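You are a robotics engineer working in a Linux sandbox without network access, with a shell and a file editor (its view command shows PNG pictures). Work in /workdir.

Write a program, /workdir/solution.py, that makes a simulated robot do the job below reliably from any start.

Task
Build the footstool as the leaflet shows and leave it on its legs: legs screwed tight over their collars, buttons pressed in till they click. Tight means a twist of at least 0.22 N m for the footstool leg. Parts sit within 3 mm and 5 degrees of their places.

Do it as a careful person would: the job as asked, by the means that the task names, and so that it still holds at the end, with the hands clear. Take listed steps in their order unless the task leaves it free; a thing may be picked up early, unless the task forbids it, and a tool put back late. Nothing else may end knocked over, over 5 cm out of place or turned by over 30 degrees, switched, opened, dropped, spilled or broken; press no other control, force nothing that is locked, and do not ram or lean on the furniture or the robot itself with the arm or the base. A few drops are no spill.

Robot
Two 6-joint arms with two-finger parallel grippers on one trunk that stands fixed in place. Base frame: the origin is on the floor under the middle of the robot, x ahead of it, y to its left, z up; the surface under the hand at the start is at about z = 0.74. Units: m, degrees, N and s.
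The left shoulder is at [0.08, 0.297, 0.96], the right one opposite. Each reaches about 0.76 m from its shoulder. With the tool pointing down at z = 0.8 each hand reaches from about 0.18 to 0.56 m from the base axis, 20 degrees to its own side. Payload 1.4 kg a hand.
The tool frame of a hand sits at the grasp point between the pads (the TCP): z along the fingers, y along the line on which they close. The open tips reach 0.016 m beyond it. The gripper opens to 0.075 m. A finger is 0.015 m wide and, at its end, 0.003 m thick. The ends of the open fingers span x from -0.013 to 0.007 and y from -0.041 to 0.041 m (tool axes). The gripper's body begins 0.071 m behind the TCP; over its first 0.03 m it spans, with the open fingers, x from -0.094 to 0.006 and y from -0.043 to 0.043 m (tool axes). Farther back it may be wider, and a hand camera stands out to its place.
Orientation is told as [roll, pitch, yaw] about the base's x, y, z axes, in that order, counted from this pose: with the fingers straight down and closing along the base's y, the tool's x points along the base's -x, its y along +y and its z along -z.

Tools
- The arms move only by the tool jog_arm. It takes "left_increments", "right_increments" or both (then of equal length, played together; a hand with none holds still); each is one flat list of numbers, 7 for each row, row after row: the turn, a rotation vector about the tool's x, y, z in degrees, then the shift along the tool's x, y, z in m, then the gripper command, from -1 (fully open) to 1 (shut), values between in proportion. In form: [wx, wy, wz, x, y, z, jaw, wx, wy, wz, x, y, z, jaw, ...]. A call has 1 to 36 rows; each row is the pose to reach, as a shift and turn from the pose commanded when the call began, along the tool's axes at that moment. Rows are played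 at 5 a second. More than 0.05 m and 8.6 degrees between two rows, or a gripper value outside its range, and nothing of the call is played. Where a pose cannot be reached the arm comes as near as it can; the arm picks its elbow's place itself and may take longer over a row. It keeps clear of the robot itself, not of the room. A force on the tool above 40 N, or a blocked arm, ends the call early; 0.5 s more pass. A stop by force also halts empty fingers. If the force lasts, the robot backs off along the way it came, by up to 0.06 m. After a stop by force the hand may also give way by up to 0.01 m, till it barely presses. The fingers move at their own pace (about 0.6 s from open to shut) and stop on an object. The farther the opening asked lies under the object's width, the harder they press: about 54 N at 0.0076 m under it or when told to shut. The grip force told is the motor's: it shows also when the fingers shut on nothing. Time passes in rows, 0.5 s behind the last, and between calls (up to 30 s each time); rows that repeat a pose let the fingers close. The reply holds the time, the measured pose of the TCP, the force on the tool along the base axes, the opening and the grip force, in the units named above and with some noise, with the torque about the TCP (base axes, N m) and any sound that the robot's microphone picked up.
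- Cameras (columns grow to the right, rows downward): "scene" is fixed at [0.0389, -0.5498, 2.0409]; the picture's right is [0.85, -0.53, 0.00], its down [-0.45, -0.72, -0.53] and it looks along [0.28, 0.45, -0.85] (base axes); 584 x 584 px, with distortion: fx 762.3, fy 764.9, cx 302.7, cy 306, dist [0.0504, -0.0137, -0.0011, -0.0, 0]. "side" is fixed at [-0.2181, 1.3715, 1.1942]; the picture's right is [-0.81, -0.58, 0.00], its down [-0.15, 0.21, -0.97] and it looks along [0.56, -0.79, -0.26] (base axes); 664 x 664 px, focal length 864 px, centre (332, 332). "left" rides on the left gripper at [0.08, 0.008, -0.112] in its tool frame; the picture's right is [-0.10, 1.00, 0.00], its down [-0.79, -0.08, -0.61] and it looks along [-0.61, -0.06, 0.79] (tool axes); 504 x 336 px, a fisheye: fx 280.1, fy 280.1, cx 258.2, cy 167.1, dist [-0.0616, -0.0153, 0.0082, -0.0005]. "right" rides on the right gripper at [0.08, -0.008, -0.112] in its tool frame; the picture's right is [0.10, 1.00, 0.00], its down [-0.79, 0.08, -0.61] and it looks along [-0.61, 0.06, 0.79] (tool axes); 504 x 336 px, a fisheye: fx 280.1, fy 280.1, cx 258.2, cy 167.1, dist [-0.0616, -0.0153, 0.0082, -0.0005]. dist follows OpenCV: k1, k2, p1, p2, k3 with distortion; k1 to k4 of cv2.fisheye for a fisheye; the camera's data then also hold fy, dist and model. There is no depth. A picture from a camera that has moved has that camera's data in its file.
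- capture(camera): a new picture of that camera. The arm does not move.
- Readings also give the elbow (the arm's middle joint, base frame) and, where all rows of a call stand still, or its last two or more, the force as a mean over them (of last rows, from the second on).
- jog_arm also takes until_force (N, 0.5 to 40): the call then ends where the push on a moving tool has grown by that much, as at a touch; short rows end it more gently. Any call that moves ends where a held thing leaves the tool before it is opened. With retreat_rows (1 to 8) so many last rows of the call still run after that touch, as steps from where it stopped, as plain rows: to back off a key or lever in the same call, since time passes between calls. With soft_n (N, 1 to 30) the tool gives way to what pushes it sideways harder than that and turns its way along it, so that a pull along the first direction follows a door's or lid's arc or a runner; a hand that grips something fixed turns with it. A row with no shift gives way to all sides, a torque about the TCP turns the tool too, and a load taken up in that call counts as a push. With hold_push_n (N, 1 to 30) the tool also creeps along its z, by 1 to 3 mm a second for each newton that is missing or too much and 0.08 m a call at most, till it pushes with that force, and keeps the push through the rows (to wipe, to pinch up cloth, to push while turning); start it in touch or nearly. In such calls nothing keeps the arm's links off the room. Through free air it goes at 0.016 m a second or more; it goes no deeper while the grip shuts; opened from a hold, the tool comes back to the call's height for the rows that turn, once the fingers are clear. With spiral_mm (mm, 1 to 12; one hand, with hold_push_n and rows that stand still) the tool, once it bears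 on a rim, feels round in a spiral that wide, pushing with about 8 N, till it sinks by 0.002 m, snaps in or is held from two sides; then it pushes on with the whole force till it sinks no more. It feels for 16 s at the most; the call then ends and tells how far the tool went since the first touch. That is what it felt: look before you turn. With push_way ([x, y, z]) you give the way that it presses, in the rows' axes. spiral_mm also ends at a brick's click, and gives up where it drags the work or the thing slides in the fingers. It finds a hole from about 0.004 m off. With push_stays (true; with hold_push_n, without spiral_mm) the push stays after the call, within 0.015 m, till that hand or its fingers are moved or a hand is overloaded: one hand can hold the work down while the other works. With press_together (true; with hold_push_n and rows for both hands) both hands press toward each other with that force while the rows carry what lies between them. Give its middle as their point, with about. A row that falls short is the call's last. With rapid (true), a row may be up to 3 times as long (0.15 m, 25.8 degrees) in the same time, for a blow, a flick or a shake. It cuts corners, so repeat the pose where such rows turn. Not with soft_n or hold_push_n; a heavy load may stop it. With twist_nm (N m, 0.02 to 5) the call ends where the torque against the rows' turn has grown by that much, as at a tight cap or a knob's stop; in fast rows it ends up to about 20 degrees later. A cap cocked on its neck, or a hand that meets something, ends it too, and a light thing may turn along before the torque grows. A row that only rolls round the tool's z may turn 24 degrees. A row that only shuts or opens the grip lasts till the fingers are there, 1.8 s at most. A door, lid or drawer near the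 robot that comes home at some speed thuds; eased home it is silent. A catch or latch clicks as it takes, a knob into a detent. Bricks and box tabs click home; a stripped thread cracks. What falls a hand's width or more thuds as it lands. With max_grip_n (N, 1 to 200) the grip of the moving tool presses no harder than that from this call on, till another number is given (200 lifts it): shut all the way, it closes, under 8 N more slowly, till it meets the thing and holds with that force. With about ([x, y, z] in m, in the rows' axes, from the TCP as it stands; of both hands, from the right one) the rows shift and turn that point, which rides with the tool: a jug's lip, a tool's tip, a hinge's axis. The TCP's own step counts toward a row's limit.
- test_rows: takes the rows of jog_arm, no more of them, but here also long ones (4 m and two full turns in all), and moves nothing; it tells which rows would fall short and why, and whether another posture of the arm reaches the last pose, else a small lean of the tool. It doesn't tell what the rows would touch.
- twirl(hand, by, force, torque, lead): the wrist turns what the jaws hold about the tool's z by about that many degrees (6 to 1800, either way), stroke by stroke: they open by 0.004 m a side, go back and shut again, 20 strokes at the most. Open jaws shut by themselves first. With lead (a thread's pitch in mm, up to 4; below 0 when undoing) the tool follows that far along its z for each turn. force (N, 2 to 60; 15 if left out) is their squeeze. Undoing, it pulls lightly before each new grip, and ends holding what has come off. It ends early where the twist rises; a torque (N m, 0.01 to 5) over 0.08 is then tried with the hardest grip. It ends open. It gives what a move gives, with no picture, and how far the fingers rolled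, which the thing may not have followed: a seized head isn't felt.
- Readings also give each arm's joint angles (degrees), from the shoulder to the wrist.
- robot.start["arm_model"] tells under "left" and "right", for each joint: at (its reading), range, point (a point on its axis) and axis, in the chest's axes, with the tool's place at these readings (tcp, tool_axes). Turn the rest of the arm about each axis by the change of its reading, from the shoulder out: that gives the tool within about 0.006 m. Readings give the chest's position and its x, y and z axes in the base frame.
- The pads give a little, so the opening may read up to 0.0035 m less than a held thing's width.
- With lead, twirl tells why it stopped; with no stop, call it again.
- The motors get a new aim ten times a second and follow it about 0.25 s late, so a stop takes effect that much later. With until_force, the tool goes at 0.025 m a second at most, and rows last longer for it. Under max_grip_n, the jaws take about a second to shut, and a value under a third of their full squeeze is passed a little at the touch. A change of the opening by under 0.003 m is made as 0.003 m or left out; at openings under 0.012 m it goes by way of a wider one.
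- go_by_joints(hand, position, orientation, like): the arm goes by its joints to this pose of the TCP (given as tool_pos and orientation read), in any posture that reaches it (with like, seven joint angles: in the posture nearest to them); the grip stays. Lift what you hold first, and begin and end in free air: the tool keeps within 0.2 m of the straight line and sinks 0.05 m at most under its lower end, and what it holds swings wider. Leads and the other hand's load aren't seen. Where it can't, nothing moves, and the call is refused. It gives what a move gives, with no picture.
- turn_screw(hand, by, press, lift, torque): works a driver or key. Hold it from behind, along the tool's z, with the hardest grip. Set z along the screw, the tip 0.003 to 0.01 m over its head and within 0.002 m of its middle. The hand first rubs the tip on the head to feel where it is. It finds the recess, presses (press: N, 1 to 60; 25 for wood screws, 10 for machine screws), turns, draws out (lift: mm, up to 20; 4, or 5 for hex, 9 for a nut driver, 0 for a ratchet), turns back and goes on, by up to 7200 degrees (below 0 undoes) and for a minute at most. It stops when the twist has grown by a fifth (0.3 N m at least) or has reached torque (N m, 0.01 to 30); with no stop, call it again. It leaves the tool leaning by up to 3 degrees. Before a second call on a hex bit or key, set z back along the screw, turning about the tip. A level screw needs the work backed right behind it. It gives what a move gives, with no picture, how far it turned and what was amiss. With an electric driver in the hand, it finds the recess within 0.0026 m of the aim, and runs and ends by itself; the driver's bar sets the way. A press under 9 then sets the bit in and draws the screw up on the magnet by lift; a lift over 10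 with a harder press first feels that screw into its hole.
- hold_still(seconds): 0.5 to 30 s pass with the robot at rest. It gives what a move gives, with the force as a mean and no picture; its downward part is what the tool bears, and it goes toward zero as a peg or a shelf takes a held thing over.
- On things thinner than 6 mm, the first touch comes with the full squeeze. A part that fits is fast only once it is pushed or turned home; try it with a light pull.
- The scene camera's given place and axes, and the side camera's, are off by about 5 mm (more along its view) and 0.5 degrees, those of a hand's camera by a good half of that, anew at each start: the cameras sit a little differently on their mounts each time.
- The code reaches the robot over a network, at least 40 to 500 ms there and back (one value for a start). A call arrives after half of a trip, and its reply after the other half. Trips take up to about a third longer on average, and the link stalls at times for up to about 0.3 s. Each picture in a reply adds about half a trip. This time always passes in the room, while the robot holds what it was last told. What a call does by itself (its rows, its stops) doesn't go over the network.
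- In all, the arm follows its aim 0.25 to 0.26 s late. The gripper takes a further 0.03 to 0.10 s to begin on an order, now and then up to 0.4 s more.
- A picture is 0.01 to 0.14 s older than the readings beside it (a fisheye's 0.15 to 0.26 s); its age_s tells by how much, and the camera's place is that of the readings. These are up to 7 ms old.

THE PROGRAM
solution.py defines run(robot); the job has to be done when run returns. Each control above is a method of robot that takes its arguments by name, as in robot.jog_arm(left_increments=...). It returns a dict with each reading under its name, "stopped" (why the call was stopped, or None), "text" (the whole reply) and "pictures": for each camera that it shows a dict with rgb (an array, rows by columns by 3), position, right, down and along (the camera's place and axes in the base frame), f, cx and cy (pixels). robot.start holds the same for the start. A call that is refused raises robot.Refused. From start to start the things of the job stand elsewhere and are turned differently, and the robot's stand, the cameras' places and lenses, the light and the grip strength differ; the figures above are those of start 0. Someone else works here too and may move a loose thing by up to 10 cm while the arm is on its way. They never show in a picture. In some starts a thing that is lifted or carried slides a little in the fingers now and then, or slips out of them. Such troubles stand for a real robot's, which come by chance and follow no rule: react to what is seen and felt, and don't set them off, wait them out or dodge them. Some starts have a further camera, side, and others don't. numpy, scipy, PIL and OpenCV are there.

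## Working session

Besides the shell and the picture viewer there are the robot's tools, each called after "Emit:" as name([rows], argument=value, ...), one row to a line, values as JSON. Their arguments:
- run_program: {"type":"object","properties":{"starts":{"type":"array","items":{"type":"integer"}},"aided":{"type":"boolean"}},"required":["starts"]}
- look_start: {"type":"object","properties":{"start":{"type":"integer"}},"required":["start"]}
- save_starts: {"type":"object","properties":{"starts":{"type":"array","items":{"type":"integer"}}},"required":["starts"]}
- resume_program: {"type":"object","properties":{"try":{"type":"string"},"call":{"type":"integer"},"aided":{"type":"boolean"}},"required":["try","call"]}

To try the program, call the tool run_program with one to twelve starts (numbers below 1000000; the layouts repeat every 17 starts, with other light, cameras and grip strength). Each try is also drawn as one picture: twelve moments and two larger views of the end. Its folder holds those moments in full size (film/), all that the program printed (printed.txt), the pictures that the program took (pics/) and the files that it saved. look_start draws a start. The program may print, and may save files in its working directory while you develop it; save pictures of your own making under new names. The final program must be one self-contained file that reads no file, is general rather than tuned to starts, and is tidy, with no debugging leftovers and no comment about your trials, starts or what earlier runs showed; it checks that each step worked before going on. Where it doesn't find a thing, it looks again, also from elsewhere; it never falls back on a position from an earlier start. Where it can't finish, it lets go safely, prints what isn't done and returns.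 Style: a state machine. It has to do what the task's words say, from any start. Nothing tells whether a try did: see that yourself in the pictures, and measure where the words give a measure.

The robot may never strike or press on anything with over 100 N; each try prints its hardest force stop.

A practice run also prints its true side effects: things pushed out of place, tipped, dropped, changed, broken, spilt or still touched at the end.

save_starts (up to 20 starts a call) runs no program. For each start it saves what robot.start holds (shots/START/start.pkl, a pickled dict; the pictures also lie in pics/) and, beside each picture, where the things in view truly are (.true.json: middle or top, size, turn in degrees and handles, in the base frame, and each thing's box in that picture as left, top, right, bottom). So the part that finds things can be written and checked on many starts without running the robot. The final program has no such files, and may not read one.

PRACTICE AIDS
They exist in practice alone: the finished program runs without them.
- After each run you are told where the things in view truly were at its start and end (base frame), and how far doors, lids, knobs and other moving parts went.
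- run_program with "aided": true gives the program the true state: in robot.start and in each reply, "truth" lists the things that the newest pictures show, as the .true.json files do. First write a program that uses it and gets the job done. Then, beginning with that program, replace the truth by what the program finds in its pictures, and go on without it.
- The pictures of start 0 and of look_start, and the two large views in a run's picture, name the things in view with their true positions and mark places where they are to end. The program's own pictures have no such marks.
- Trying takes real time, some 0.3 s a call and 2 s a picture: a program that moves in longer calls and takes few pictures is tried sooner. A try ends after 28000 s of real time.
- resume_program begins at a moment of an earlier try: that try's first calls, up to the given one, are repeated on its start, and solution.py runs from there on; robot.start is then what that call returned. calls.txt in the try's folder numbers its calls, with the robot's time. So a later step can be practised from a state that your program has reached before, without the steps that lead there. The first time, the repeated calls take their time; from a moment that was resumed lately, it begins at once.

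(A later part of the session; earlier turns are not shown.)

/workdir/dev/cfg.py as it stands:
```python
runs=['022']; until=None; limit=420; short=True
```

```bash
cd /workdir/dev; cat src/65_screw.py src/70_turn.py src/75_pad.py; cat t_dev.py
```

```text
# ---------------------------------------------------------------- screwing a leg on

class Screwing:
    """Turns a leg down its bolt in strokes, slowly and by feel near the thread's end, then tightens it."""

    OPENING, GRIP, FREE_TURN, TIGHT = 0.044, 30, 1330 * DEG, 0.34

    def __init__(self, handler, leg):
        self.handler, self.world, self.leg = handler, handler.world, leg
        options = []
        yaws = np.arange(-180, 181, 5) * DEG
        for self.arm in handler.arms:
            space = Space(self.world, self.arm, [leg], alone=True)
            for self.pitch in np.array([10, 0, -10, -18, -26, -34, -42, -50, -58]) * DEG:
                postures = self.arm.reach(self.hand(yaws))
                free = (space.room(postures, self.OPENING) > 0.012) & (self.arm.room(postures) > 7 * DEG)
                for run in np.split(np.arange(len(yaws)), np.flatnonzero(~free)):
                    run = yaws[run[free[run]]]
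                    if len(run) > 5:
                        merit = min(run[-1] - run[0], 200 * DEG) + self.pitch
                        options.append((merit, self.arm, self.pitch, run[-1], run[0]))
        if not options:
            raise Trouble(f"no hand can turn the {leg}")
        _, self.arm, self.pitch, self.first, self.last = max(options, key=lambda option: option[0])

    def hand(self, yaw):
        R = rz(yaw) @ ry(self.pitch)
        return pose(carry(self.leg.pose, 0.038 * Z) - R @ NIP, R)

    def yaw(self):
        middle = (self.first + self.last) / 2
        return middle + heading(rz(-middle) @ self.arm.pose[:3, :3] @ ry(-self.pitch))

    def sweep(self, end, step=15 * DEG, **options):
        start = self.yaw()
        count = int(abs(end - start) / step) + 2
        steps = np.minimum(1, np.minimum(np.arange(count) + 1, np.arange(count)[::-1] + 0.7) / 2)
        postures = self.arm.reach(self.hand(start + (end - start) * np.cumsum(steps) / steps.sum()))
        if self.arm.room(postures).min() < 0:
            raise Trouble(f"the {self.leg} has moved out of reach")
        self.arm.follow(postures, rapid=step > 7 * DEG, rest=1, **options)

    def shut(self, squeeze):
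        self.arm.grip(0, max_grip_n=squeeze)
        if not 0.022 < self.arm.opening < 0.034:
            raise Trouble(f"the fingers missed the {self.leg}")

    def twist(self):
        arm = self.arm
        return (arm.torque + cross(arm.pose[:3, 3] - self.leg.place, arm.force))[2]

    def watch(self):
        self.world.doubt(self.leg.bearer, 2 * NUDGED)
        self.world.doubt(self.leg, np.eye(6)[2] * MM)
        if not (self.handler.look(self.arm, self.leg.bearer) and self.leg.misses < 2 or self.handler.look(self.arm, self.leg)):
            if self.leg.misses > 1:
                self.handler.lose(self.leg)
            raise Trouble(f"the {self.leg} is not seen on its bolt")

    def run(self):
        arm, leg, middle = self.arm, self.leg, (self.first + self.last) / 2
        print("screw", arm.side, self.pitch / DEG, self.first / DEG, self.last / DEG)  # DEV
        before = leg.bearer.pose  # DEV
        self.handler.travel(arm, Space(self.world, arm).way_off(self.hand(middle), 0.045, self.OPENING), self.OPENING)
        self.watch()
        arm.glide(self.hand(middle))
        while not leg.fast:
            if leg.turned > 2.2 * self.FREE_TURN:
                raise Trouble(f"the {leg} turns without getting tight")
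            if self.stroke():
                self.tighten(middle + 10 * DEG)
        print("frame moved", gap(before, leg.bearer.pose) / U6)  # DEV
        self.handler.rise(arm, 0.045)

    def stroke(self):
        """Go back, grip, turn and let go. Tells whether the turn met resistance."""
        arm, leg = self.arm, self.leg
        self.sweep(self.first)
        arm.settle(self.hand(self.first), 4 * MM)
        m1 = arm.miss(self.hand(self.first)) / MM  # DEV
        self.shut(self.GRIP)
        free_end = max(self.last, self.first - self.FREE_TURN + leg.turned)
        if free_end < self.first - 30 * DEG:
            self.sweep(free_end, free=False)
        if free_end > self.last + 15 * DEG:
            self.sweep(self.last, 5 * DEG, free=False, twist_nm=0.15)
        leg.turned += self.first - self.yaw()
        resisted, astray = arm.reply["stopped"] or self.twist() > 0.25, arm.miss(self.hand(self.yaw()))
        print("stroke %.0f twist %.2f" % (leg.turned / DEG, self.twist()), m1, astray / MM, arm.force, arm.opening)  # DEV
        arm.grip(self.OPENING)
        if norm(astray) > 6 * MM:
            self.watch()
        return resisted

    def tighten(self, yaw):
        """Turn on in small steps with the hardest grip, bearing down so that the frame stays."""
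        arm = self.arm
        self.sweep(yaw + 4 * DEG)
        self.watch()
        arm.glide(self.hand(yaw))
        unloaded, twists = self.twist(), []
        self.shut(200)
        arm.burden_at = NIP
        while len(twists) < 8 and not self.leg.fast:
            yaw -= 3 * DEG
            arm.glide(self.hand(yaw), 0.004, burden=6 * Z, free=False)
            twists.append(self.twist() - unloaded)
            self.leg.fast = len(twists) > 2 and min(twists[-2:]) > self.TIGHT
        arm.follow([arm.posture], burden=np.zeros(3), free=False, rest=0)
        arm.grip(self.OPENING)
        self.watch()
        print("tighten", round(unloaded, 2), np.array(twists), "leg height %.1f" % (self.leg.local[2, 3] / MM + 85.5))  # DEV


# ---------------------------------------------------------------- moving the frame and turning it over

ON_ITS_SIDE = 86.1 * DEG


def stretch(T, points, side="left"):
    """How far an arm has to reach for these points of a part, for each pose of it."""
    places = points @ np.swapaxes(T[..., :3, :3], -1, -2) + T[..., None, :3, 3]
    return norm((places - ROOT[side])[..., :2])


class Siting:
    """Finds where to set the frame or the stool down next, and how to hold it on the way."""

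    def __init__(self, handler, part):
        self.handler, self.world, self.part = handler, handler.world, part
        self.grasps = GRASPS[part.shape]
        self.start = handler.holds(part, part.pose)
        self.top_only, self.edge_only = ({arm: np.where(self.grasps.all.back[:, :1] @ side > 0.5, 0, np.inf)
                                          for arm in handler.arms} for side in (Z, Y))

    def stands(self, roll):
        """Free poses on the table with this roll, and a cost for how crowded and hard to reach each is."""
        cells, steps = CHART[::4, ::4], 4 * CELL * np.arange(-22, 23)
        taken = np.float64(self.world.table.distance(cells) > 0)
        for shape, T in self.world.bodies(self.part, *self.world.family(self.part)) + self.world.fixtures:
            under = prism(carry(T, shape.corners), 0, 2).distance(cells) < 6 * MM
            taken += under * max(1, 40 / (1 + under.sum()))
        poses, costs = [], []
        for R in rz(np.arange(0, 360 if roll % np.pi else 180, 7.5) * DEG) @ rx(roll):
            corners = self.part.shape.corners @ R.T
            apart = prism(corners, -1, 1).distance(grid(steps, steps, [0])).reshape(len(steps), -1)
            cost = cv2.filter2D(taken, -1, 100.0 * (apart < 0.012) + 0.01 * ramp(apart, 0.06, 0.015))[::2, ::2]
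            poses.append(pose(cells[::2, ::2][cost < 3] - corners[:, 2].min() * Z, R))
            costs.append(cost[cost < 3])
        poses, costs = np.vstack(poses), np.concatenate(costs)
        costs += self.reach_costs(poses, self.start, "put")
        return poses[np.isfinite(costs)], costs[np.isfinite(costs)]

    def reach_costs(self, poses, start, aim):
        """For each of these poses of one roll, what the best grasp costs by the joints' limits alone, and at the start."""
        costs, grasps = np.full(len(poses), np.inf), self.grasps
        for arm in self.handler.arms * bool(len(poses)):
            rows = start[arm].min(1) + grasps.costs / 2
            for row, turn in np.ndindex(grasps.all.open.shape[:2]):
                grasp = grasps.all.pick((row, turn))
                if np.isfinite(rows[row]) and (poses[0] @ grasp.open)[2, 3] > poses[0, 2, 3] - 0.04:
                    stages = ([poses @ (inv(poses[0]) @ T) for T in hands] for hands in grasps.stages(grasp, poses[0], aim))
                    costs = np.minimum(costs, rows[row] + grasps.strain(arm, grasp, *stages))
        return costs

    def choose(self, poses, costs, outlook, count):
        """Weigh so many unlike poses, the likeliest first. Gives the best move for which there is a way."""
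        moves = []
        for _ in range(4 * count):
            if len(moves) < count and np.isfinite(costs).any():
                T = poses[costs.argmin()]
                move = self.handler.link(self.part, self.start, self.handler.holds(self.part, T, "put", self.start))
                if np.isfinite(move.cost):
                    move = move._replace(cost=move.cost + costs.min() / 2 + outlook(T), stop=T)
                moves += [move] * bool(np.isfinite(move.cost))
                costs[norm((poses - T) @ [0.2, 0, 0, 1]) + norm((poses - T) @ [-0.2, 0, 0, 1]) < 0.06] = np.inf
        self.moves = moves  # DEV
        return next(filter(self.has_way, sorted(moves, key=lambda move: move.cost)[:8]), Move(np.inf))

    def has_way(self, move):
        grasps, space = self.grasps, Space(self.world, move.arm, [self.part], alone=True)
        space.load = carry(inv(move.grasp.shut), self.part.shape.skin)
        space.burden = grasps.weight, carry(inv(move.grasp.shut), grasps.centre)
        turned = move.grasp.at(grasps.turns)
        last = turned.pick(grasps.cramped(space, turned, move.stop, "put").argmin())
        ends = grasps.stages(move.grasp, self.part.pose, "taken")[1][1], grasps.stages(last, move.stop, "put")[1][1]
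        try:
            space.route(*move.arm.reach(np.array(ends)), move.width)
        except Trouble:
            return False
        return True

    def for_screwing(self):
        """A move of the bare frame that brings its bolts within easy reach, if that is worth it."""
        def strain(T):
            out = stretch(T, BOLTS)
            return np.sum(1.5 * ramp(out, 0.44, 0.6) + 2 * ramp(out, 0.3, 0.2), -1)

        poses, costs = self.stands(np.pi)
        move = self.choose(poses, costs + strain(poses), strain, 5)
        return move if move.cost + 0.6 < strain(self.part.pose) else None

    def on_its_side(self):
        """A move that lays the stool on its side, so that a hand gets at the edge of its upper rail."""
        def by_the_edge(T):
            return 2 * least(self.handler.holds(self.part, T, among=self.edge_only))

        poses, costs = self.stands(ON_ITS_SIDE)
        move = self.choose(poses, costs + self.reach_costs(poses, self.edge_only, "taken"), by_the_edge, 40)
        return move if np.isfinite(move.cost) else None

    def on_its_legs(self):
        """A move that stands the stool where the rest of the job is easiest, if that is worth it."""
        def outlook(T):
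            return min(self.rest_of_job(T), np.inf if upright else 12 + least(self.handler.holds(self.part, T, among=self.top_only)))

        upright = lean(self.part.pose) < 3 * DEG
        as_it_is = self.rest_of_job(self.part.pose) if upright else np.inf
        if as_it_is < 7:
            return None
        poses, costs = self.stands(0.0)
        move = self.choose(poses, costs + self.buttoning(poses) + self.padding(poses), outlook, 40)
        return move if move.cost < np.inf and (not upright or self.rest_of_job(move.stop) + 3 < as_it_is) else None

    def padding(self, poses):
        """For each pose of the stool, what it costs by the joints' limits alone to bring the pad there directly."""
        costs, grasps = np.full(len(poses), 10.0), GRASPS[PAD]
        for pad in self.world.of(PAD):
            for arm, start in self.handler.holds(pad, pad.pose).items():
                start = start.min(1) - min(start.min(), 6) / 2
                for row in np.flatnonzero(start < 10)[np.argsort(start[start < 10])][:12]:
                    for hand in grasps.all.shut[row]:
                        T = poses @ shifted(SEATS[PAD][0] @ hand, 0.03 * Z)
                        costs = np.minimum(costs, start[row] + 2 * stiff(arm, T, grasps.weight, inv(hand)[:3, 3]))
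        return costs

    def buttoning(self, T):
        """A cost for poses of the stool with far-off button holes, or with buttons close by its legs."""
        out = np.minimum(stretch(T, PAD.holes), stretch(T, PAD.holes, "right") + 0.03)
        buttons = np.array([button.pose[:, 3] for button in self.world.of(BUTTON)]).reshape(-1, 4)
        beside = (np.abs(inv(T) @ buttons.T)[..., :2, :] - [[0.15], [0.11]]).max(-2)
        return (np.sum(0.6 * ramp(out, 0.46, 0.6) + 5 * ramp(out, 0.6, 0.64) + ramp(out, 0.27, 0.2), -1)
                + np.sum(3 * ramp(beside, 0.1, 0.02) ** 2, -1))

    def rest_of_job(self, T):
        """What it costs to fit the remaining parts with the stool at this pose."""
        handler, total = self.handler, self.buttoning(T)
        now, self.part.local = self.part.local, T
        self.detail = [total]  # DEV
        for shape, detour in ((SLAT, RELAY_COST), (PAD, 12)):
            for part in [part for part in self.world.of(shape) if part.bearer is None]:
                start = handler.holds(part, part.pose)
                total += np.mean([min(handler.link(part, start, end).cost, min(least(start), 8) + min(least(end), 30) + detour)
                                  for end in (handler.fits(part, T @ seat) for seat in SEATS[shape])])
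                self.detail.append(total)  # DEV
        self.part.local = now
        return total


# ---------------------------------------------------------------- fitting the pad

class Padding:
    """Sets the held pad's dowels into the frame's holes, the one farthest from the hand first."""

    TILT = 2.3 * DEG

    def __init__(self, handler, arm, stool):
        self.handler, self.world, self.arm, self.pad, self.stool = handler, handler.world, arm, arm.held, stool
        lifted = handler.best_turn(arm, shifted(stool.pose @ SEATS[PAD][0], 0.024 * Z))
        self.seat = inv(stool.pose) @ shifted(lifted, -0.024 * Z)
        tips = DOWELS + PAD.foot
        self.dowel = tips[(tips @ arm.move.grasp.back).argmin()]

    @property
    def back(self):
        return self.arm.move.grasp.at(self.stool.pose @ self.seat).back

    def over_seat(self, height, tilt=TILT):
        """The hand's pose with the pad's far dowel this high over its seat, and the near side raised by a tilt."""
        T = shifted(self.stool.pose @ self.seat, height * Z)
        tip = carry(T, self.dowel)
        return pose(tip, rot(tilt * cross(self.back, Z))) @ shifted(T, -tip) @ inv(self.pad.local)

    def is_down(self, within):
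        off = gap(self.stool.pose @ self.seat, self.pad.pose)
        print("pad", off / U6, self.arm.force, true_gap(self))  # DEV
        return off[2] < within and norm(off[:2]) < 4 * MM

    def hover(self):
        arm = self.arm
        for height in (0.025, 0.016, 0.016):
            self.handler.check_hold(arm, self.stool)
            self.is_down(0)  # DEV
            arm.settle(self.over_seat(height), MM, carry(self.pad.local, self.dowel))

    def rub(self, width):
        """Bear on the far dowel and zigzag across its hole; once it is in, the pad turns about it."""
        arm, start, weight = self.arm, self.over_seat(2 * MM), GRASPS[PAD].weight
        along = unit(start[:3, 2] * [1, 1, 0])
        arm.glide(start, 0.003, burden=0.75 * weight, free=False, partly=True)
        phases = np.linspace(0, 2 * np.pi, 71)[1:, None]
        path = 0.7 * width * np.sin(10 * phases) * along + width * np.sin(phases) * cross(Z, along)
        for piece in np.split(path, 5):
            if not self.is_down(7.5 * MM):
                arm.follow(arm.reach(shifted(start, piece)), free=False)
        arm.glide(self.over_seat(0.0, 0.5 * DEG), 0.003, burden=0.3 * weight, free=False, partly=True)
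        self.world.doubt(self.stool, 2 * NUDGED)
        self.world.doubt(self.pad, 0.5 * SLID)

    def let_go(self):
        """Open the hand so that its lower finger stays where it is, and draw that out from under the pad."""
        arm, pad = self.arm, self.pad
        arm.held = None
        self.world.put(pad, None, self.stool.pose @ self.seat, 3 * SEATED)
        arm.glide(shifted(arm.pose, 6 * MM * Z), 0.003, jaw=arm.opening + 0.012, burden=np.zeros(3), free=False, partly=True)
        arm.glide(shifted(arm.pose, 0.022 * self.back), 0.004, free=False, partly=True)
        arm.glide(shifted(pad.pose @ arm.move.grasp.entry, 0.024 * Z), partly=True)
        self.world.doubt(self.stool, 2 * NUDGED)
        self.handler.make_sure(arm, pad)

    def run(self):
        arm = self.arm
        self.handler.travel(arm, self.over_seat(0.045))
        for width in (4 * MM, 6 * MM, 5 * MM, 8 * MM):
            self.hover()
            self.rub(width)
            self.handler.check_hold(arm, self.stool)
            if self.is_down(5 * MM):
                self.let_go()
                break
            arm.glide(self.over_seat(0.02), 0.004, burden=GRASPS[PAD].weight, partly=True)
        if arm.held or not self.is_down(4 * MM):
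            raise Trouble(f"the dowels of the {self.pad} do not go in")
        self.world.put(self.pad, self.stool, self.stool.pose @ self.seat, SEATED)


# ---- DEV helpers
import pickle, time, glob, builtins, traceback
np.set_printoptions(precision=2,suppress=True,linewidth=190)
U6=np.repeat([MM,DEG],3)
LOG=open('log.txt','w')
def print(*a,**k):
    builtins.print(*a,file=LOG,flush=True)
class Rec:
    def __init__(s,r,n=0): s.r=r; s.n=n; s.start=r.start; s.Refused=r.Refused; s.truth=r.start.get('truth'); s.t=r.start.get('time',0)
    def __getattr__(s,n):
        def f(**k):
            s.n+=1
            x=getattr(s.r,n)(**k); s.truth=x.get('truth',s.truth); s.t=x.get('time',s.t); return x
        return f
def dump(obj,path):
    names={id(v):k for k,v in globals().items() if (isinstance(v,type) and v.__module__==__name__) or isinstance(v,(Shape,np.ndarray))}
    class P(pickle.Pickler):
        def persistent_id(s,o): return 'ROBOT' if isinstance(o,Rec) else names.get(id(o))
    with open(path,'wb') as f: P(f,4).dump(obj)
class OldMove:
    def __new__(c,*a): return Move(*a) if len(a)==6 else Move(np.inf)
def load(path,robot=None):
    class U(pickle.Unpickler):
        def persistent_load(s,k): return robot if k=='ROBOT' else OldMove if k=='Move' else globals()[k]
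    Part.turned=0.0
    x=U(open(path,'rb')).load(); w=(x[0] if isinstance(x,tuple) else x).world
    w.kit={**KIT,**getattr(w,'kit',{})}; w.__dict__.setdefault('stranded',[])
    return x
class Halt(Exception): pass
CFG=dict(until=None,limit=1e9)
def checkpoint(job,state):
    r=job.arms[0].robot; r.hold_still(seconds=.5); v=job.__dict__.pop('view',None)
    dump((job,state),'state_%d_%.1f.pkl'%(r.n,r.t)); job.view=v
    print('=== %s call %d t %.0f cpu %.0f'%(state,r.n,r.t,time.process_time()))
    CFG['last']=(state,r.n,r.t)
    if state==CFG['until'] or time.time()-CFG['t0']>CFG['limit']: raise Halt
def keep_view(job,a):
    v=job.view; s,c=v.smooth,v.colours; v.smooth=v.colours=None
    dump(job,'look%03d.pkl'%a.robot.n); v.smooth,v.colours=s,c
    return a.pose
def revive(path):
    job=load(path); v=job.view; v.smooth=cv2.GaussianBlur(np.float32(v.rgb),(0,0),0.7)
    v.colours=colour_maps(np.log(v.smooth+4),np.median(v.arm.greys[-12:],0)); return job
def log_view(job,a,before):
    v=job.view; n=a.robot.n
    print(' see',n,a.side[0],gap(before,a.pose)[:3]/MM,' '.join('%s%s:%.2f/%.0f'%('' if t.ok else '!',p.shape.name.split()[-1][:3],t.match,getattr(t,'surprise',-1)) for p,t in v.traces.items() if not t.ok or t.surprise>25 or p is a.held))
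    z=2; im=cv2.resize(np.clip(v.rgb*min(2.2,200/np.percentile(v.rgb,97)),0,255).astype(np.uint8),None,fx=z,fy=z,interpolation=cv2.INTER_CUBIC)
    for p,t in v.traces.items():
        if len(t.points):
            for u in v.project(carry(p.pose,t.points)): cv2.circle(im,tuple(np.round(((u+.5)*z-.5)*16).astype(int)),10,(0,255,0) if t.ok else (255,0,0),-1,cv2.LINE_AA,4)
    cv2.imwrite('o%03d.jpg'%n,im[...,::-1],[cv2.IMWRITE_JPEG_QUALITY,90])
def true_of(robot,name):
    return [t for t in getattr(robot,'truth',None) or [] if name in t['name']]
def true_gap(s):
    a,b=true_of(s.arm.robot,'pad'),true_of(s.arm.robot,'frame')
    return 'true %s yaw %.0f tilt %s'%((np.array(a[0]['centre'])-b[0]['centre'])*1000,wrap(a[0]['yaw']-b[0]['yaw'],180),a[0].get('tilt')) if a and b else ''
def true_button(arm):
    p=true_of(arm.robot,'pad'); bs=[b for b in true_of(arm.robot,'button') if 'rack' not in b['name'] and norm(np.subtract(b['centre'],arm.pose[:3,3]))<.075]
    if not p or not bs: return ''
    b=min(bs,key=lambda b:norm(np.subtract(b['centre'],arm.pose[:3,3]))); h=carry(pose(np.add(p[0]['centre'],.005*Z),rz(p[0]['yaw']*DEG)),PAD.holes); d=b['centre']-h
    return 'TRUE %s tilt %s'%(np.round(d[norm(d).argmin()]*1000),b['tilt'])
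def shortcut():
    # no collars, one stroke a leg
    SEATS[COLLAR]=SEATS[COLLAR][:0]
    up=[shifted(s,-0.0038*Z) for s in SEATS[LEG]]
    STOOL.__init__('stool',FRAME,[(LEG,s) for s in up]); FOOTSTOOL.__init__('footstool',PAD,[(sh,inv(SEATS[PAD][0])@T) for sh,T in STOOL.pieces])
    old=Screwing.stroke
    def stroke(s):
        old(s); s.leg.fast=s.leg.turned>190*DEG
    Screwing.stroke=stroke
def begin(robot):
    CFG['t0']=time.time(); exec(open('/workdir/dev/cfg.py').read(),CFG)
    if CFG.get('short'): shortcut()
    if not robot.start.get('time'): return Job(Rec(robot)),'survey'
    F=[f for r in CFG['runs'] for f in glob.glob('/workdir/runs/%s*/state_*.pkl'%r)]
    F=[f for f in F if abs(float(f[:-4].split('_')[-1])-robot.start['time'])<3]
    def off(f): return abs(float(f[:-4].split('_')[-1])-robot.start['time'])*.001+sum(norm(np.subtract(a.reply[a.side+'_tool_pos'],robot.start[a.side+'_tool_pos'])) for a in load(f)[0].arms)
    f=min(F,key=off); builtins.print('resumed',f,'%.4f'%off(f))
    return load(f,Rec(robot,int(f.split('_')[-2])))
def run(robot):
    job,state=begin(robot)
    try: globals().get('experiment',lambda j,s:j.run(s))(job,state)
    except Halt: pass
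    except Exception: print(traceback.format_exc()); builtins.print(traceback.format_exc()[-600:])
    builtins.print('ended',CFG.get('last'),'t',job.arms[0].robot.t,'real %.0f cpu %.0f'%(time.time()-CFG['t0'],time.process_time()))
```

```bash
cd /workdir/dev; sed -n 150,267p src/05_parts.py; cat fake.py | head -120; cat sum1.sh sum2.sh tr.sh jobs.py
```

```text
# The frame's own z points up when the stool stands on its legs.
FRAME_HALF = 0.0125
BOLT_LENGTH = 0.02
BOLTS = grid(both(0.118), both(0.078), [-FRAME_HALF])
PAD_HALF, DOWEL_LENGTH = 0.0225, 0.01
DOWELS = np.array([[0.12, 0, 0], [-0.12, 0, 0], [0, 0.08, 0], [0, -0.08, 0]])
NOTCH_X, NOTCH_HALF, NOTCH_END, NOTCH_FLOOR = 0.05, 0.0205, 0.0805, 0.0005


def frame_shape():
    thick, bevel = both(FRAME_HALF), 0.8 * MM
    x, y, z = 0.1 + bevel, 0.06 + bevel, FRAME_HALF - bevel
    solids = [block([s * 0.1, s * 0.14], both(0.1), thick) for s in (1, -1)]
    solids += [block(both(0.14), [s * 0.06, s * 0.1], thick) for s in (1, -1)]
    edges = [block_edges(both(0.14), both(0.1), thick, bevel, 0.005)]
    inner, outer = NOTCH_X - NOTCH_HALF, NOTCH_X + NOTCH_HALF
    for s in (1, -1):
        edges.append(straight([-0.1, s * y, -z], [0.1, s * y, -z], -Z, -s * Y, bevel))
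        for up in (1, -1):
            edges.append(straight([s * x, -0.06, up * z], [s * x, 0.06, up * z], up * Z, -s * X, bevel))
        for a, b in ((-0.1, -outer), (-inner, inner), (outer, 0.1)):
            edges.append(straight([a, s * y, z], [b, s * y, z], Z, -s * Y, bevel))
    solids += [cone(-BOLT_LENGTH, 0, 0.004, 0.004, bolt) for bolt in BOLTS]
    return Shape("frame", "wood", solids, edges)


def pad_shape():
    """The cover bulges over the level of the holes; its top edges and its corners are well rounded."""
    x, y = both(0.1497), both(0.1101)
    top, bottom, corners = (block_edges(x, y, [-0.0221, 0.0266], rounding * MM, 0.005) for rounding in (11.3, 1.6, 12.9))
    bottom = bottom[np.min(np.abs(bottom[:, :2]) - [x[1], y[1]], 1) < -0.012]
    edges = [rows[rows[:, 5] + rows[:, 8] == facing] for rows, facing in ((top, 1), (bottom, -1), (corners, 0))]
    solids = [block(x, y, both(PAD_HALF))] + [cone(-PAD_HALF - DOWEL_LENGTH, 0, 0.004, 0.004, at) for at in DOWELS]
    return Shape("pad", "yellow", solids, edges + [edges[2] - np.pad(0.012 * Z, (0, 7))],
                 grid(np.linspace(-0.0952, 0.0952, 4), both(0.04), [PAD_HALF]), 0.0045)


def slab(name, colour, x, y, z, rounding):
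    return Shape(name, colour, [block(both(x), both(y), both(z))], [block_edges(both(x), both(y), both(z), rounding)])


FRAME = frame_shape()
SLAT = slab("slat", "wood", 0.02, 0.08, 0.0055, 1.2 * MM)
PAD = pad_shape()
RACK = slab("button rack", "walnut", 0.0512, 0.0997, 0.009, 1.2 * MM)
COLLAR = Shape("collar", "brass", [cone(-0.004, 0.004, 0.021, 0.021)],
               [rim(0.0211, 0.004, Z), rim(0.0211, -0.004, -Z)],
               blurred=[rim(0.0211, 0.004, Z), rim(0.0211, 0.004, -Z)])
LEG = Shape("leg", "wood", [cone(-0.065, 0.065, 0.02, 0.0125)],
            [rim(0.0168, -0.062, -Z, 28, 0.003), rim(0.0095, 0.0623, Z, 28, 0.003)],
            taper=(-0.065, 0.065, 0.02, 0.0125))
BUTTON = Shape("button", "yellow", [cone(-0.004, 0.004, 0.013, 0.013), cone(-0.018, 0, 0.003, 0.003)],
               [rim(0.0122, 0.0027, Z, 40, 0.00075), rim(0.012, -0.0027, -Z, 40, 0.00075)],
               blurred=[rim(0.0111, 0.0, Z, 40, 0.002), rim(0.0109, -0.002, -Z, 40, 0.002)])
SEATS = {COLLAR: pose(BOLTS - 0.004 * Z, rx(np.pi)),
         LEG: pose(BOLTS - 0.073 * Z, rx(np.pi)),
         SLAT: pose(grid(both(NOTCH_X), [0], [NOTCH_FLOOR + 0.0055])),
         PAD: pose([(FRAME_HALF + PAD_HALF) * Z]),
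         BUTTON: pose(PAD.holes + 0.006 * Z)}
STOOL = Assembly("stool", FRAME, [(LEG, seat) for seat in SEATS[LEG]])
FOOTSTOOL = Assembly("footstool", PAD, [(shape, inv(SEATS[PAD][0]) @ T) for shape, T in STOOL.pieces])


class Part:
    """A thing on the table. Its pose is its own, or counted from the part or hand that bears it."""

    def __init__(self, shape, T):
        self.shape, self.local, self.bearer = shape, T, None
        self.misses = self.mishaps = 0
        self.fast, self.turned = False, 0.0

    def base(self):
        return np.eye(4) if self.bearer is None else self.bearer.pose

    @property
    def pose(self):
        return self.base() @ self.local

    @property
    def place(self):
        return self.pose[:3, 3]

    def correct(self, step):
        if step.any():
            self.local = moved(self.local, step)

    def __repr__(self):
        return f"{self.shape.name} at {np.round(self.place, 3).tolist()}"


# ---------------------------------------------------------------- the gripper as its camera sees it

# In mm, for the left hand fully open; the right hand is its mirror image.
FINGER_LINES = (
    (-1, [[-7.5, -37.5, -13.1], [-1.3, -37.5, -16.5], [8.5, -37.5, -10.8], [19, -37.5, 2.7],
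          [27.4, -37.5, 14.8], [46, -37.5, 43.8]]),
    (-1, [[-7, -39.7, -14.1], [-7, -44.5, 12.2], [-7, -62.2, 56.4], [-7, -62.1, 61.8], [42.9, -61.1, 63]]),
    (1, [[-8.2, 37.5, -11.2], [-0.4, 37.5, -14.7], [10, 37.5, -9], [25.8, 37.5, 9], [36.1, 37.5, 33.8]]),
    (1, [[-7, 40, -13.1], [-7, 45, 12.8], [-7, 60.2, 50.6], [-7, 60.4, 71.1], [47.5, 65.6, 67]]),
    (1, [[-7, 24.7, 64.2], [-7, 5.7, 64.3], [-7, 3, 65.3]]),
    (0, [[-0.2, -37, 71.1], [-0.8, -21.1, 71.1], [0.7, 1.4, 71.1]]))
GRIPPER_PATCHES = (
    (-1, FINGER_LINES[0][1] + [[60, -37.5, 66]] + FINGER_LINES[1][1][::-1]),
    (-1, [[-13.8, -37.5, 66.9], [-7.5, -37.5, -13.1]] + FINGER_LINES[1][1]),
    (1, FINGER_LINES[2][1] + [[60, 37.5, 66]] + FINGER_LINES[3][1][::-1]),
    (1, [[-16.9, 37.5, 71.2], [-8.2, 37.5, -11.2]] + FINGER_LINES[3][1]),
    (1, [[-7, 2.5, 64], [-7, 60, 64], [20, 60, 80], [20, 2.5, 80]]),
    (0, [[-1, -40, 71], [-1, 50, 71], [20, 72, 100], [20, 72, 130], [20, -60, 130], [20, -60, 100]]))


def on_gripper(side, opening, finger, corners, step, closed=False):
    """Points along a line on the gripper, in the hand's frame."""
    corners = np.array(corners + corners[:1] * closed) * MM
    points = np.vstack([np.linspace(a, b, int(norm(b - a) / step) + 1, endpoint=False)
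                        for a, b in zip(corners, corners[1:])] + [corners[-1]])
    return (points + Y * finger * (opening - OPEN) / 2) * [1, SIDE[side], 1]
# kinematic dry run of the whole job
exec(open('/workdir/dev/jobs.py').read())
import types
OUT=[]
def print(*a,**k):
    if str(a[0]).split()[0] not in ('grip','grasp','nudge','feel','in','lowered','released','put','stroke','tighten','frame','lifted','seen','pad','bearing','rubbed','press'): OUT.append(' '.join(map(str,a)))
def checkpoint(job,state):
    if state!=CFG.get('st'): OUT.append('== %s cpu %.0f t %.0f'%(state,time.process_time()-CFG['c0'],CFG['t']))
    if state!=CFG.get('st') and state in ('turn_over','slats','pad','buttons'):
        v=job.__dict__.pop('view',None); dump(job,'/workdir/dev/jobs/%d_%s.pkl'%(CFG['k'],state)); job.view=v
    CFG['st']=state
    CFG['n']=CFG.get('n',0)*(state==CFG.get('s0'))+1; CFG['s0']=state
    if state==CFG['until'] or state=='turn_over' and CFG['n']>4: raise Halt
def follow(s,postures,rest=2,jaw=None,burden=None,free=True,**o):
    if burden is not None: s.burden=burden
    for _ in range(3): s.q=s.q+postures[-1]-s.posture
    if jaw is not None: s.opening=s.jaw=np.ravel(jaw)[-1]
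    s.reply['stopped']=None; CFG['t']+=.2*(len(postures)+rest)+.8
def grip(s,o,**k): s.jaw=o; s.opening=o or CFG['w']; CFG['t']+=1.8
Arm.follow,Arm.grip=follow,grip; Arm.clicked=lambda s:True
def look(s,arm,*w): s.view=types.SimpleNamespace(seen=dict.fromkeys(s.world.parts,1),missed=set()); CFG['t']+=.5; return True
Scout.look=look
_pick=Handler.pick
def pick(s,m):
    CFG['w']=m.width
    if m.stop is not None: CFG['ex'].append((m.part.shape,m.stop,(0,0,255) if abs(m.stop[2,2])<.5 else (0,160,0) if m.stop[2,2]>0 else (255,0,255)))
    if m.part.shape is PAD: CFG['h'].append((m.part.pose@m.grasp.open,(255,0,0))); CFG['ex'].append((PAD,m.part.pose,(255,0,0)))
    _pick(s,m)
Handler.pick=pick
def stroke(s): s.sweep(s.first); s.sweep(s.last); CFG['t']+=9.5*1500*DEG/(s.first-s.last); s.leg.fast=True
Screwing.stroke=stroke
def dry(k,until=None,prep=None,begin='clear_bench'):
    CFG['k']=k; j=job_of(k) if begin=='clear_bench' else load('/workdir/dev/jobs/%d_%s.pkl'%(k,begin)); OUT.clear(); CFG.update(until=until,c0=time.process_time(),t=0,ex=[],h=[],st=None)
    for a in j.arms: a.robot=types.SimpleNamespace(Refused=FloatingPointError); a.reply={a.side+'_grip_force':0}
    if prep: prep(j)
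    j0=job_of(k) if begin=='clear_bench' else load('/workdir/dev/jobs/%d_%s.pkl'%(k,begin))
    try: j.run(begin)
    except Halt: pass
    CFG['until']=None; checkpoint(j,'end')
    return j,plan_view(j0,CFG['ex'],CFG['h'],z=260)
if __name__=='__main__':
    from multiprocessing import Pool
    def one(k):
        try: im=dry(k,os.environ.get('UNTIL'),None,os.environ.get('BEGIN','clear_bench'))[1]
        except Exception: OUT.append(traceback.format_exc()); im=plan_view(job_of(k),z=260)
        open('/tmp/dry%d.txt'%k,'w').write('\n'.join(OUT)+'\n'); return im
    ks=[int(a) for a in sys.argv[1:]] or range(17)
    with __import__('multiprocessing').get_context('fork').Pool(2) as p: sheet(p.map(one,ks,1),5)
for k in ${@:-$(seq 0 16)}; do echo "--- $k b$(grep -c 'shift button' /tmp/dry$k.txt) s$(grep -c 'shift slat' /tmp/dry$k.txt) relay $(grep '^fetch' /tmp/dry$k.txt | grep -vc False) pitches $(grep '^screw' /tmp/dry$k.txt | awk '{printf "%s%d:%d ",substr($2,1,1),$3,$4-$5}') $(grep '== turn' /tmp/dry$k.txt)"; grep -v '^fetch\|^screw\|^==\|shift button\|shift slat' /tmp/dry$k.txt | cut -c1-120 | head -4; done
for k in ${@:-$(seq 0 16)}; do echo "--- $k buttons: $(grep '^fetch button' /tmp/dry$k.txt | awk '{printf "%s%.0f%s ",substr($7,1,1),$9,($12=="False"?"":"*")}') $(tail -1 /tmp/dry$k.txt)";  grep -v '^==\|^screw\|^fetch button\|^fetch collar\|^fetch leg\|shift button\|shift slat\|shift frame' /tmp/dry$k.txt | sed 's/ at .[^]]*]//;s/shift stool//;s/fetch //;s/ False//;s/cost //'| cut -c1-90 | uniq | head -9 | tr '\n' ';'; echo; done
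# troubles of a run
for d in /workdir/runs/$1_*; do echo "--- $(basename $d)"; grep -E '^[a-z_]+: |^STOP|^lost|Error' $d/log.txt | cut -c1-${2:-130} | uniq -c | head -${3:-9}; done
# post-survey jobs of all 17 layouts
import sys,os; sys.path.insert(0,'/workdir/dev')
os.chdir('/tmp')
exec(open('/workdir/dev/lib.py').read()); exec(open('/workdir/dev/t_dev.py').read()); print=builtins.print
def job_of(k,legs=False):
    j=load('/workdir/dev/jobs/%d.pkl'%k); w=j.world
    w.fixtures[1:]=[obstacle(prism(s.corners,TABLE,TABLE+.3,Z+.3*X)) for s,_ in w.fixtures[1:]]
    if legs:
        for sh in (COLLAR,LEG):
            for p,s in zip(w.of(sh),SEATS[sh]): w.put(p,j.frame,j.frame.pose@s,SEATED); p.fast=True
        w.unite(j.frame,STOOL)
    return j
def plan_view(j,extra=(),hands=(),z=330):
    im=np.full((int(.85*z),int(1.45*z),3),255,np.uint8)
    def px(P): return np.int32(np.c_[(.9-P[:,1])*z,(.88-P[:,0])*z])
    def body(sh,T,c,t=1):
        for s in sh.solids: cv2.polylines(im,[cv2.convexHull(px(carry(T,s.corners)))],True,c,t)
    cv2.polylines(im,[cv2.convexHull(px(j.world.table.corners))],True,(200,150,100))
    for sh,T in j.world.bodies()+j.world.fixtures: body(sh,T,(0,0,0) if sh not in (FRAME,LEG,COLLAR) else (170,170,170))
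    for sh,T,c in extra: body(sh,T,c)
    for T,c in hands: cv2.arrowedLine(im,*map(tuple,px(carry(T,[.166*Z,0*Z]))),c,2,tipLength=.2); cv2.circle(im,tuple(px(carry(T,[[-.08,0,.112]]))[0]),3,c,-1)
    for r in ROOT.values(): cv2.circle(im,tuple(px(r[None])[0]),6,(0,0,0))
    return im
def sheet(ims,cols=4):
    ims=list(ims)
    while len(ims)%cols: ims.append(ims[0]*0)
    cv2.imwrite('/workdir/view/a.png',np.vstack([np.hstack(ims[i:i+cols]) for i in range(0,len(ims),cols)]))
```

```bash
cd /workdir; grep -v '^ see\|nudge' runs/025_start1/log.txt | sed -n '/=== buttons/,$p' | cut -c1-170 | head -70
```

```text
=== buttons call 451 t 814 cpu 3
fetch button at [0.574, -0.038, 0.757] left cost 2.5 pitch 35 False
grasp miss [-0.52  0.56 -1.6 ]
grip 0.024 22.6
lifted [-2.14  2.71 24.06  0.5   0.87  0.08] [-0.8  0.4 -1.5] [ 0.11 -0.06 -1.12  0.47  0.04  0.13]
seen [-2.84  2.81 23.12 -0.46 -0.63  0.15]
in hand [ -3.07  -0.06 -13.61] lean 0.4 [ 0.68 -1.05 15.14] TRUE [ 1. -1. 16.] tilt 2
  feel [0.12 0.04 2.91] [ 5.6 -0.5  1.5] TRUE [1. 0. 9.] tilt 2
  feel [0.16 0.63 2.27] [-4.1  0.4 -2.5] TRUE [1. 0. 8.] tilt 2
lowered [ 0.93  0.5   5.47 -0.06 -0.2  -0.09] [4.9 0.  0.6] TRUE [2. 0. 7.] tilt 2
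  press 9 [-0.25  0.27  5.7 ] [ 2.5 -0.7  8.9] TRUE [1. 0. 0.] tilt 3
HEARD snap
  press 13 [ 0.09 -0.06  6.28] [-1.  -0.6  9.6] TRUE [ 1.  0. -1.] tilt 3
released [-0.04  0.16 -2.18 -1.17  3.15  0.08] TRUE [ 1.  0. -1.] tilt 0
=== buttons call 482 t 860 cpu 5
fetch button at [0.229, 0.635, 0.752] left cost 1.1 pitch 28 False
grasp miss [0.09 1.1  0.57]
grip 0.0248 23.2
lifted [-0.76 -1.89 33.61 -0.27  0.18  0.13] [-0.4  0.1 -1.6] [-0.08 -0.23 -0.2   0.33 -0.28  0.18]
seen [-0.72 -2.1  33.79 -1.42  0.33  0.03]
in hand [ -2.39  -0.3  -11.9 ] lean 0.3 [ 0.37 -2.   13.95] TRUE [ 1. -2. 15.] tilt 1
  feel [ 0.35 -0.3   2.58] [ 4.2 -1.2  1.4] TRUE [ 1. -0.  9.] tilt 1
  feel [-0.02 -0.03  2.37] [ 4.7 -0.6  1.1] TRUE [-0. -0.  9.] tilt 0
lowered [ 0.33  0.03  2.42  0.24 -1.37 -0.18] [ 4.9 -0.5  0.9] TRUE [ 1. -0.  4.] tilt 0
  press 9 [-0.07 -0.37  2.11] [ 1.5 -0.6  9.6] TRUE [-0.  1.  1.] tilt 0
  press 13 [-0.48 -0.58  2.22] [-3.1 -0.1 11.9] TRUE [ 1. -0.  0.] tilt 1
  press 17 [ 1.39 -0.81  3.83] [-0.3 -0.6 20.1] TRUE [ 1. -0.  0.] tilt 1
released [-0.7   0.14 -3.   -1.13  3.01  0.07] TRUE [ 1. -0.  0.] tilt 0
=== buttons call 512 t 904 cpu 7
HEARD snap
  press 10 [-0.66 -0.1   0.51] [-0.8 -0.7 11.9] TRUE [ 1. -0. -1.] tilt 0
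=== buttons call 520 t 915 cpu 7
fetch button at [0.684, -0.197, 0.758] right cost 3.2 pitch 48 [0.28 0.06 0.76]
grasp miss [ 0.85 -0.76  1.05]
grip 0.0246 22.8
lifted [-3.39 -0.33 21.24 -0.19  1.28  0.01] [-0.3 -0.1 -2. ] [ 0.12 -0.28 -0.07 -0.14 -0.04 -0.02]
seen [-3.78 -0.87 21.39  0.47 -2.34  0.01]
put down [-1.31 -0.74 -0.53  0.13 -0.04  0.37] [-0.2 -0.3  1. ]
lost sight of the button at [0.274, 0.059, 0.758]
buttons: the button at [0.274, 0.059, 0.758] did not stay where it was put
=== buttons call 541 t 949 cpu 8
  find button tilt 35 [274.03  71.7  755.67] match 0.88
fetch button at [0.311, -0.3, 0.758] right cost 3.0 pitch 35 [0.49 0.05 0.76]
grasp miss [-1.88 -0.99 -1.63]
grip 0.0243 22.6
lifted [ 0.91  0.31 36.99  0.12 -0.34 -0.04] [-0.2  0.1 -1.9] [ 0.    0.19 -0.39 -0.33 -0.04 -0.09]
seen [ 1.15  0.42 36.59 -0.36 -1.59 -0.12]
put down [ 2.07  1.32  1.46  0.27 -0.18  0.3 ] [-0.4 -0.1  1.1]
lost sight of the button at [0.487, 0.046, 0.758]
buttons: the button at [0.487, 0.046, 0.758] did not stay where it was put
=== buttons call 571 t 997 cpu 12
  find button tilt 44 [475.63  45.44 753.41] match 0.89
fetch button at [0.476, 0.045, 0.753] left cost 3.1 pitch 10 [0.37 0.44 0.76]
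grasp miss [-1.75  2.87 -4.37]
grip 0.0243 22.3
lifted [ 5.   -2.2  39.66 -0.57 -0.91 -0.13] [-0.4  0.2 -1.3] [ 0.07  0.04 -0.4   0.32  0.21  0.13]
seen [ 4.42 -2.02 39.46 -0.64 -1.61 -0.23]
buttons: the left arm finds no free way
=== buttons call 594 t 1040 cpu 18
buttons: the left arm finds no free way
=== buttons call 596 t 1045 cpu 21
buttons: the left arm finds no free way
=== buttons call 598 t 1051 cpu 24
put down [ 0.74  0.42  0.06 -0.01 -0.01  0.09] [ 0.8 -0.5  3.5]
released [-0.01  0.24  0.   -0.   -0.   -0.  ] TRUE [ -71.  179. -200.] tilt 0
fetch button at [0.42, -0.089, 0.757] left cost 0.7 pitch 28 False
buttons: the left arm finds no free way
=== buttons call 608 t 1075 cpu 33
fetch button at [0.245, -0.106, 0.758] left cost 0.6 pitch 28 False
grasp miss [-0.14  1.11 -1.24]
```

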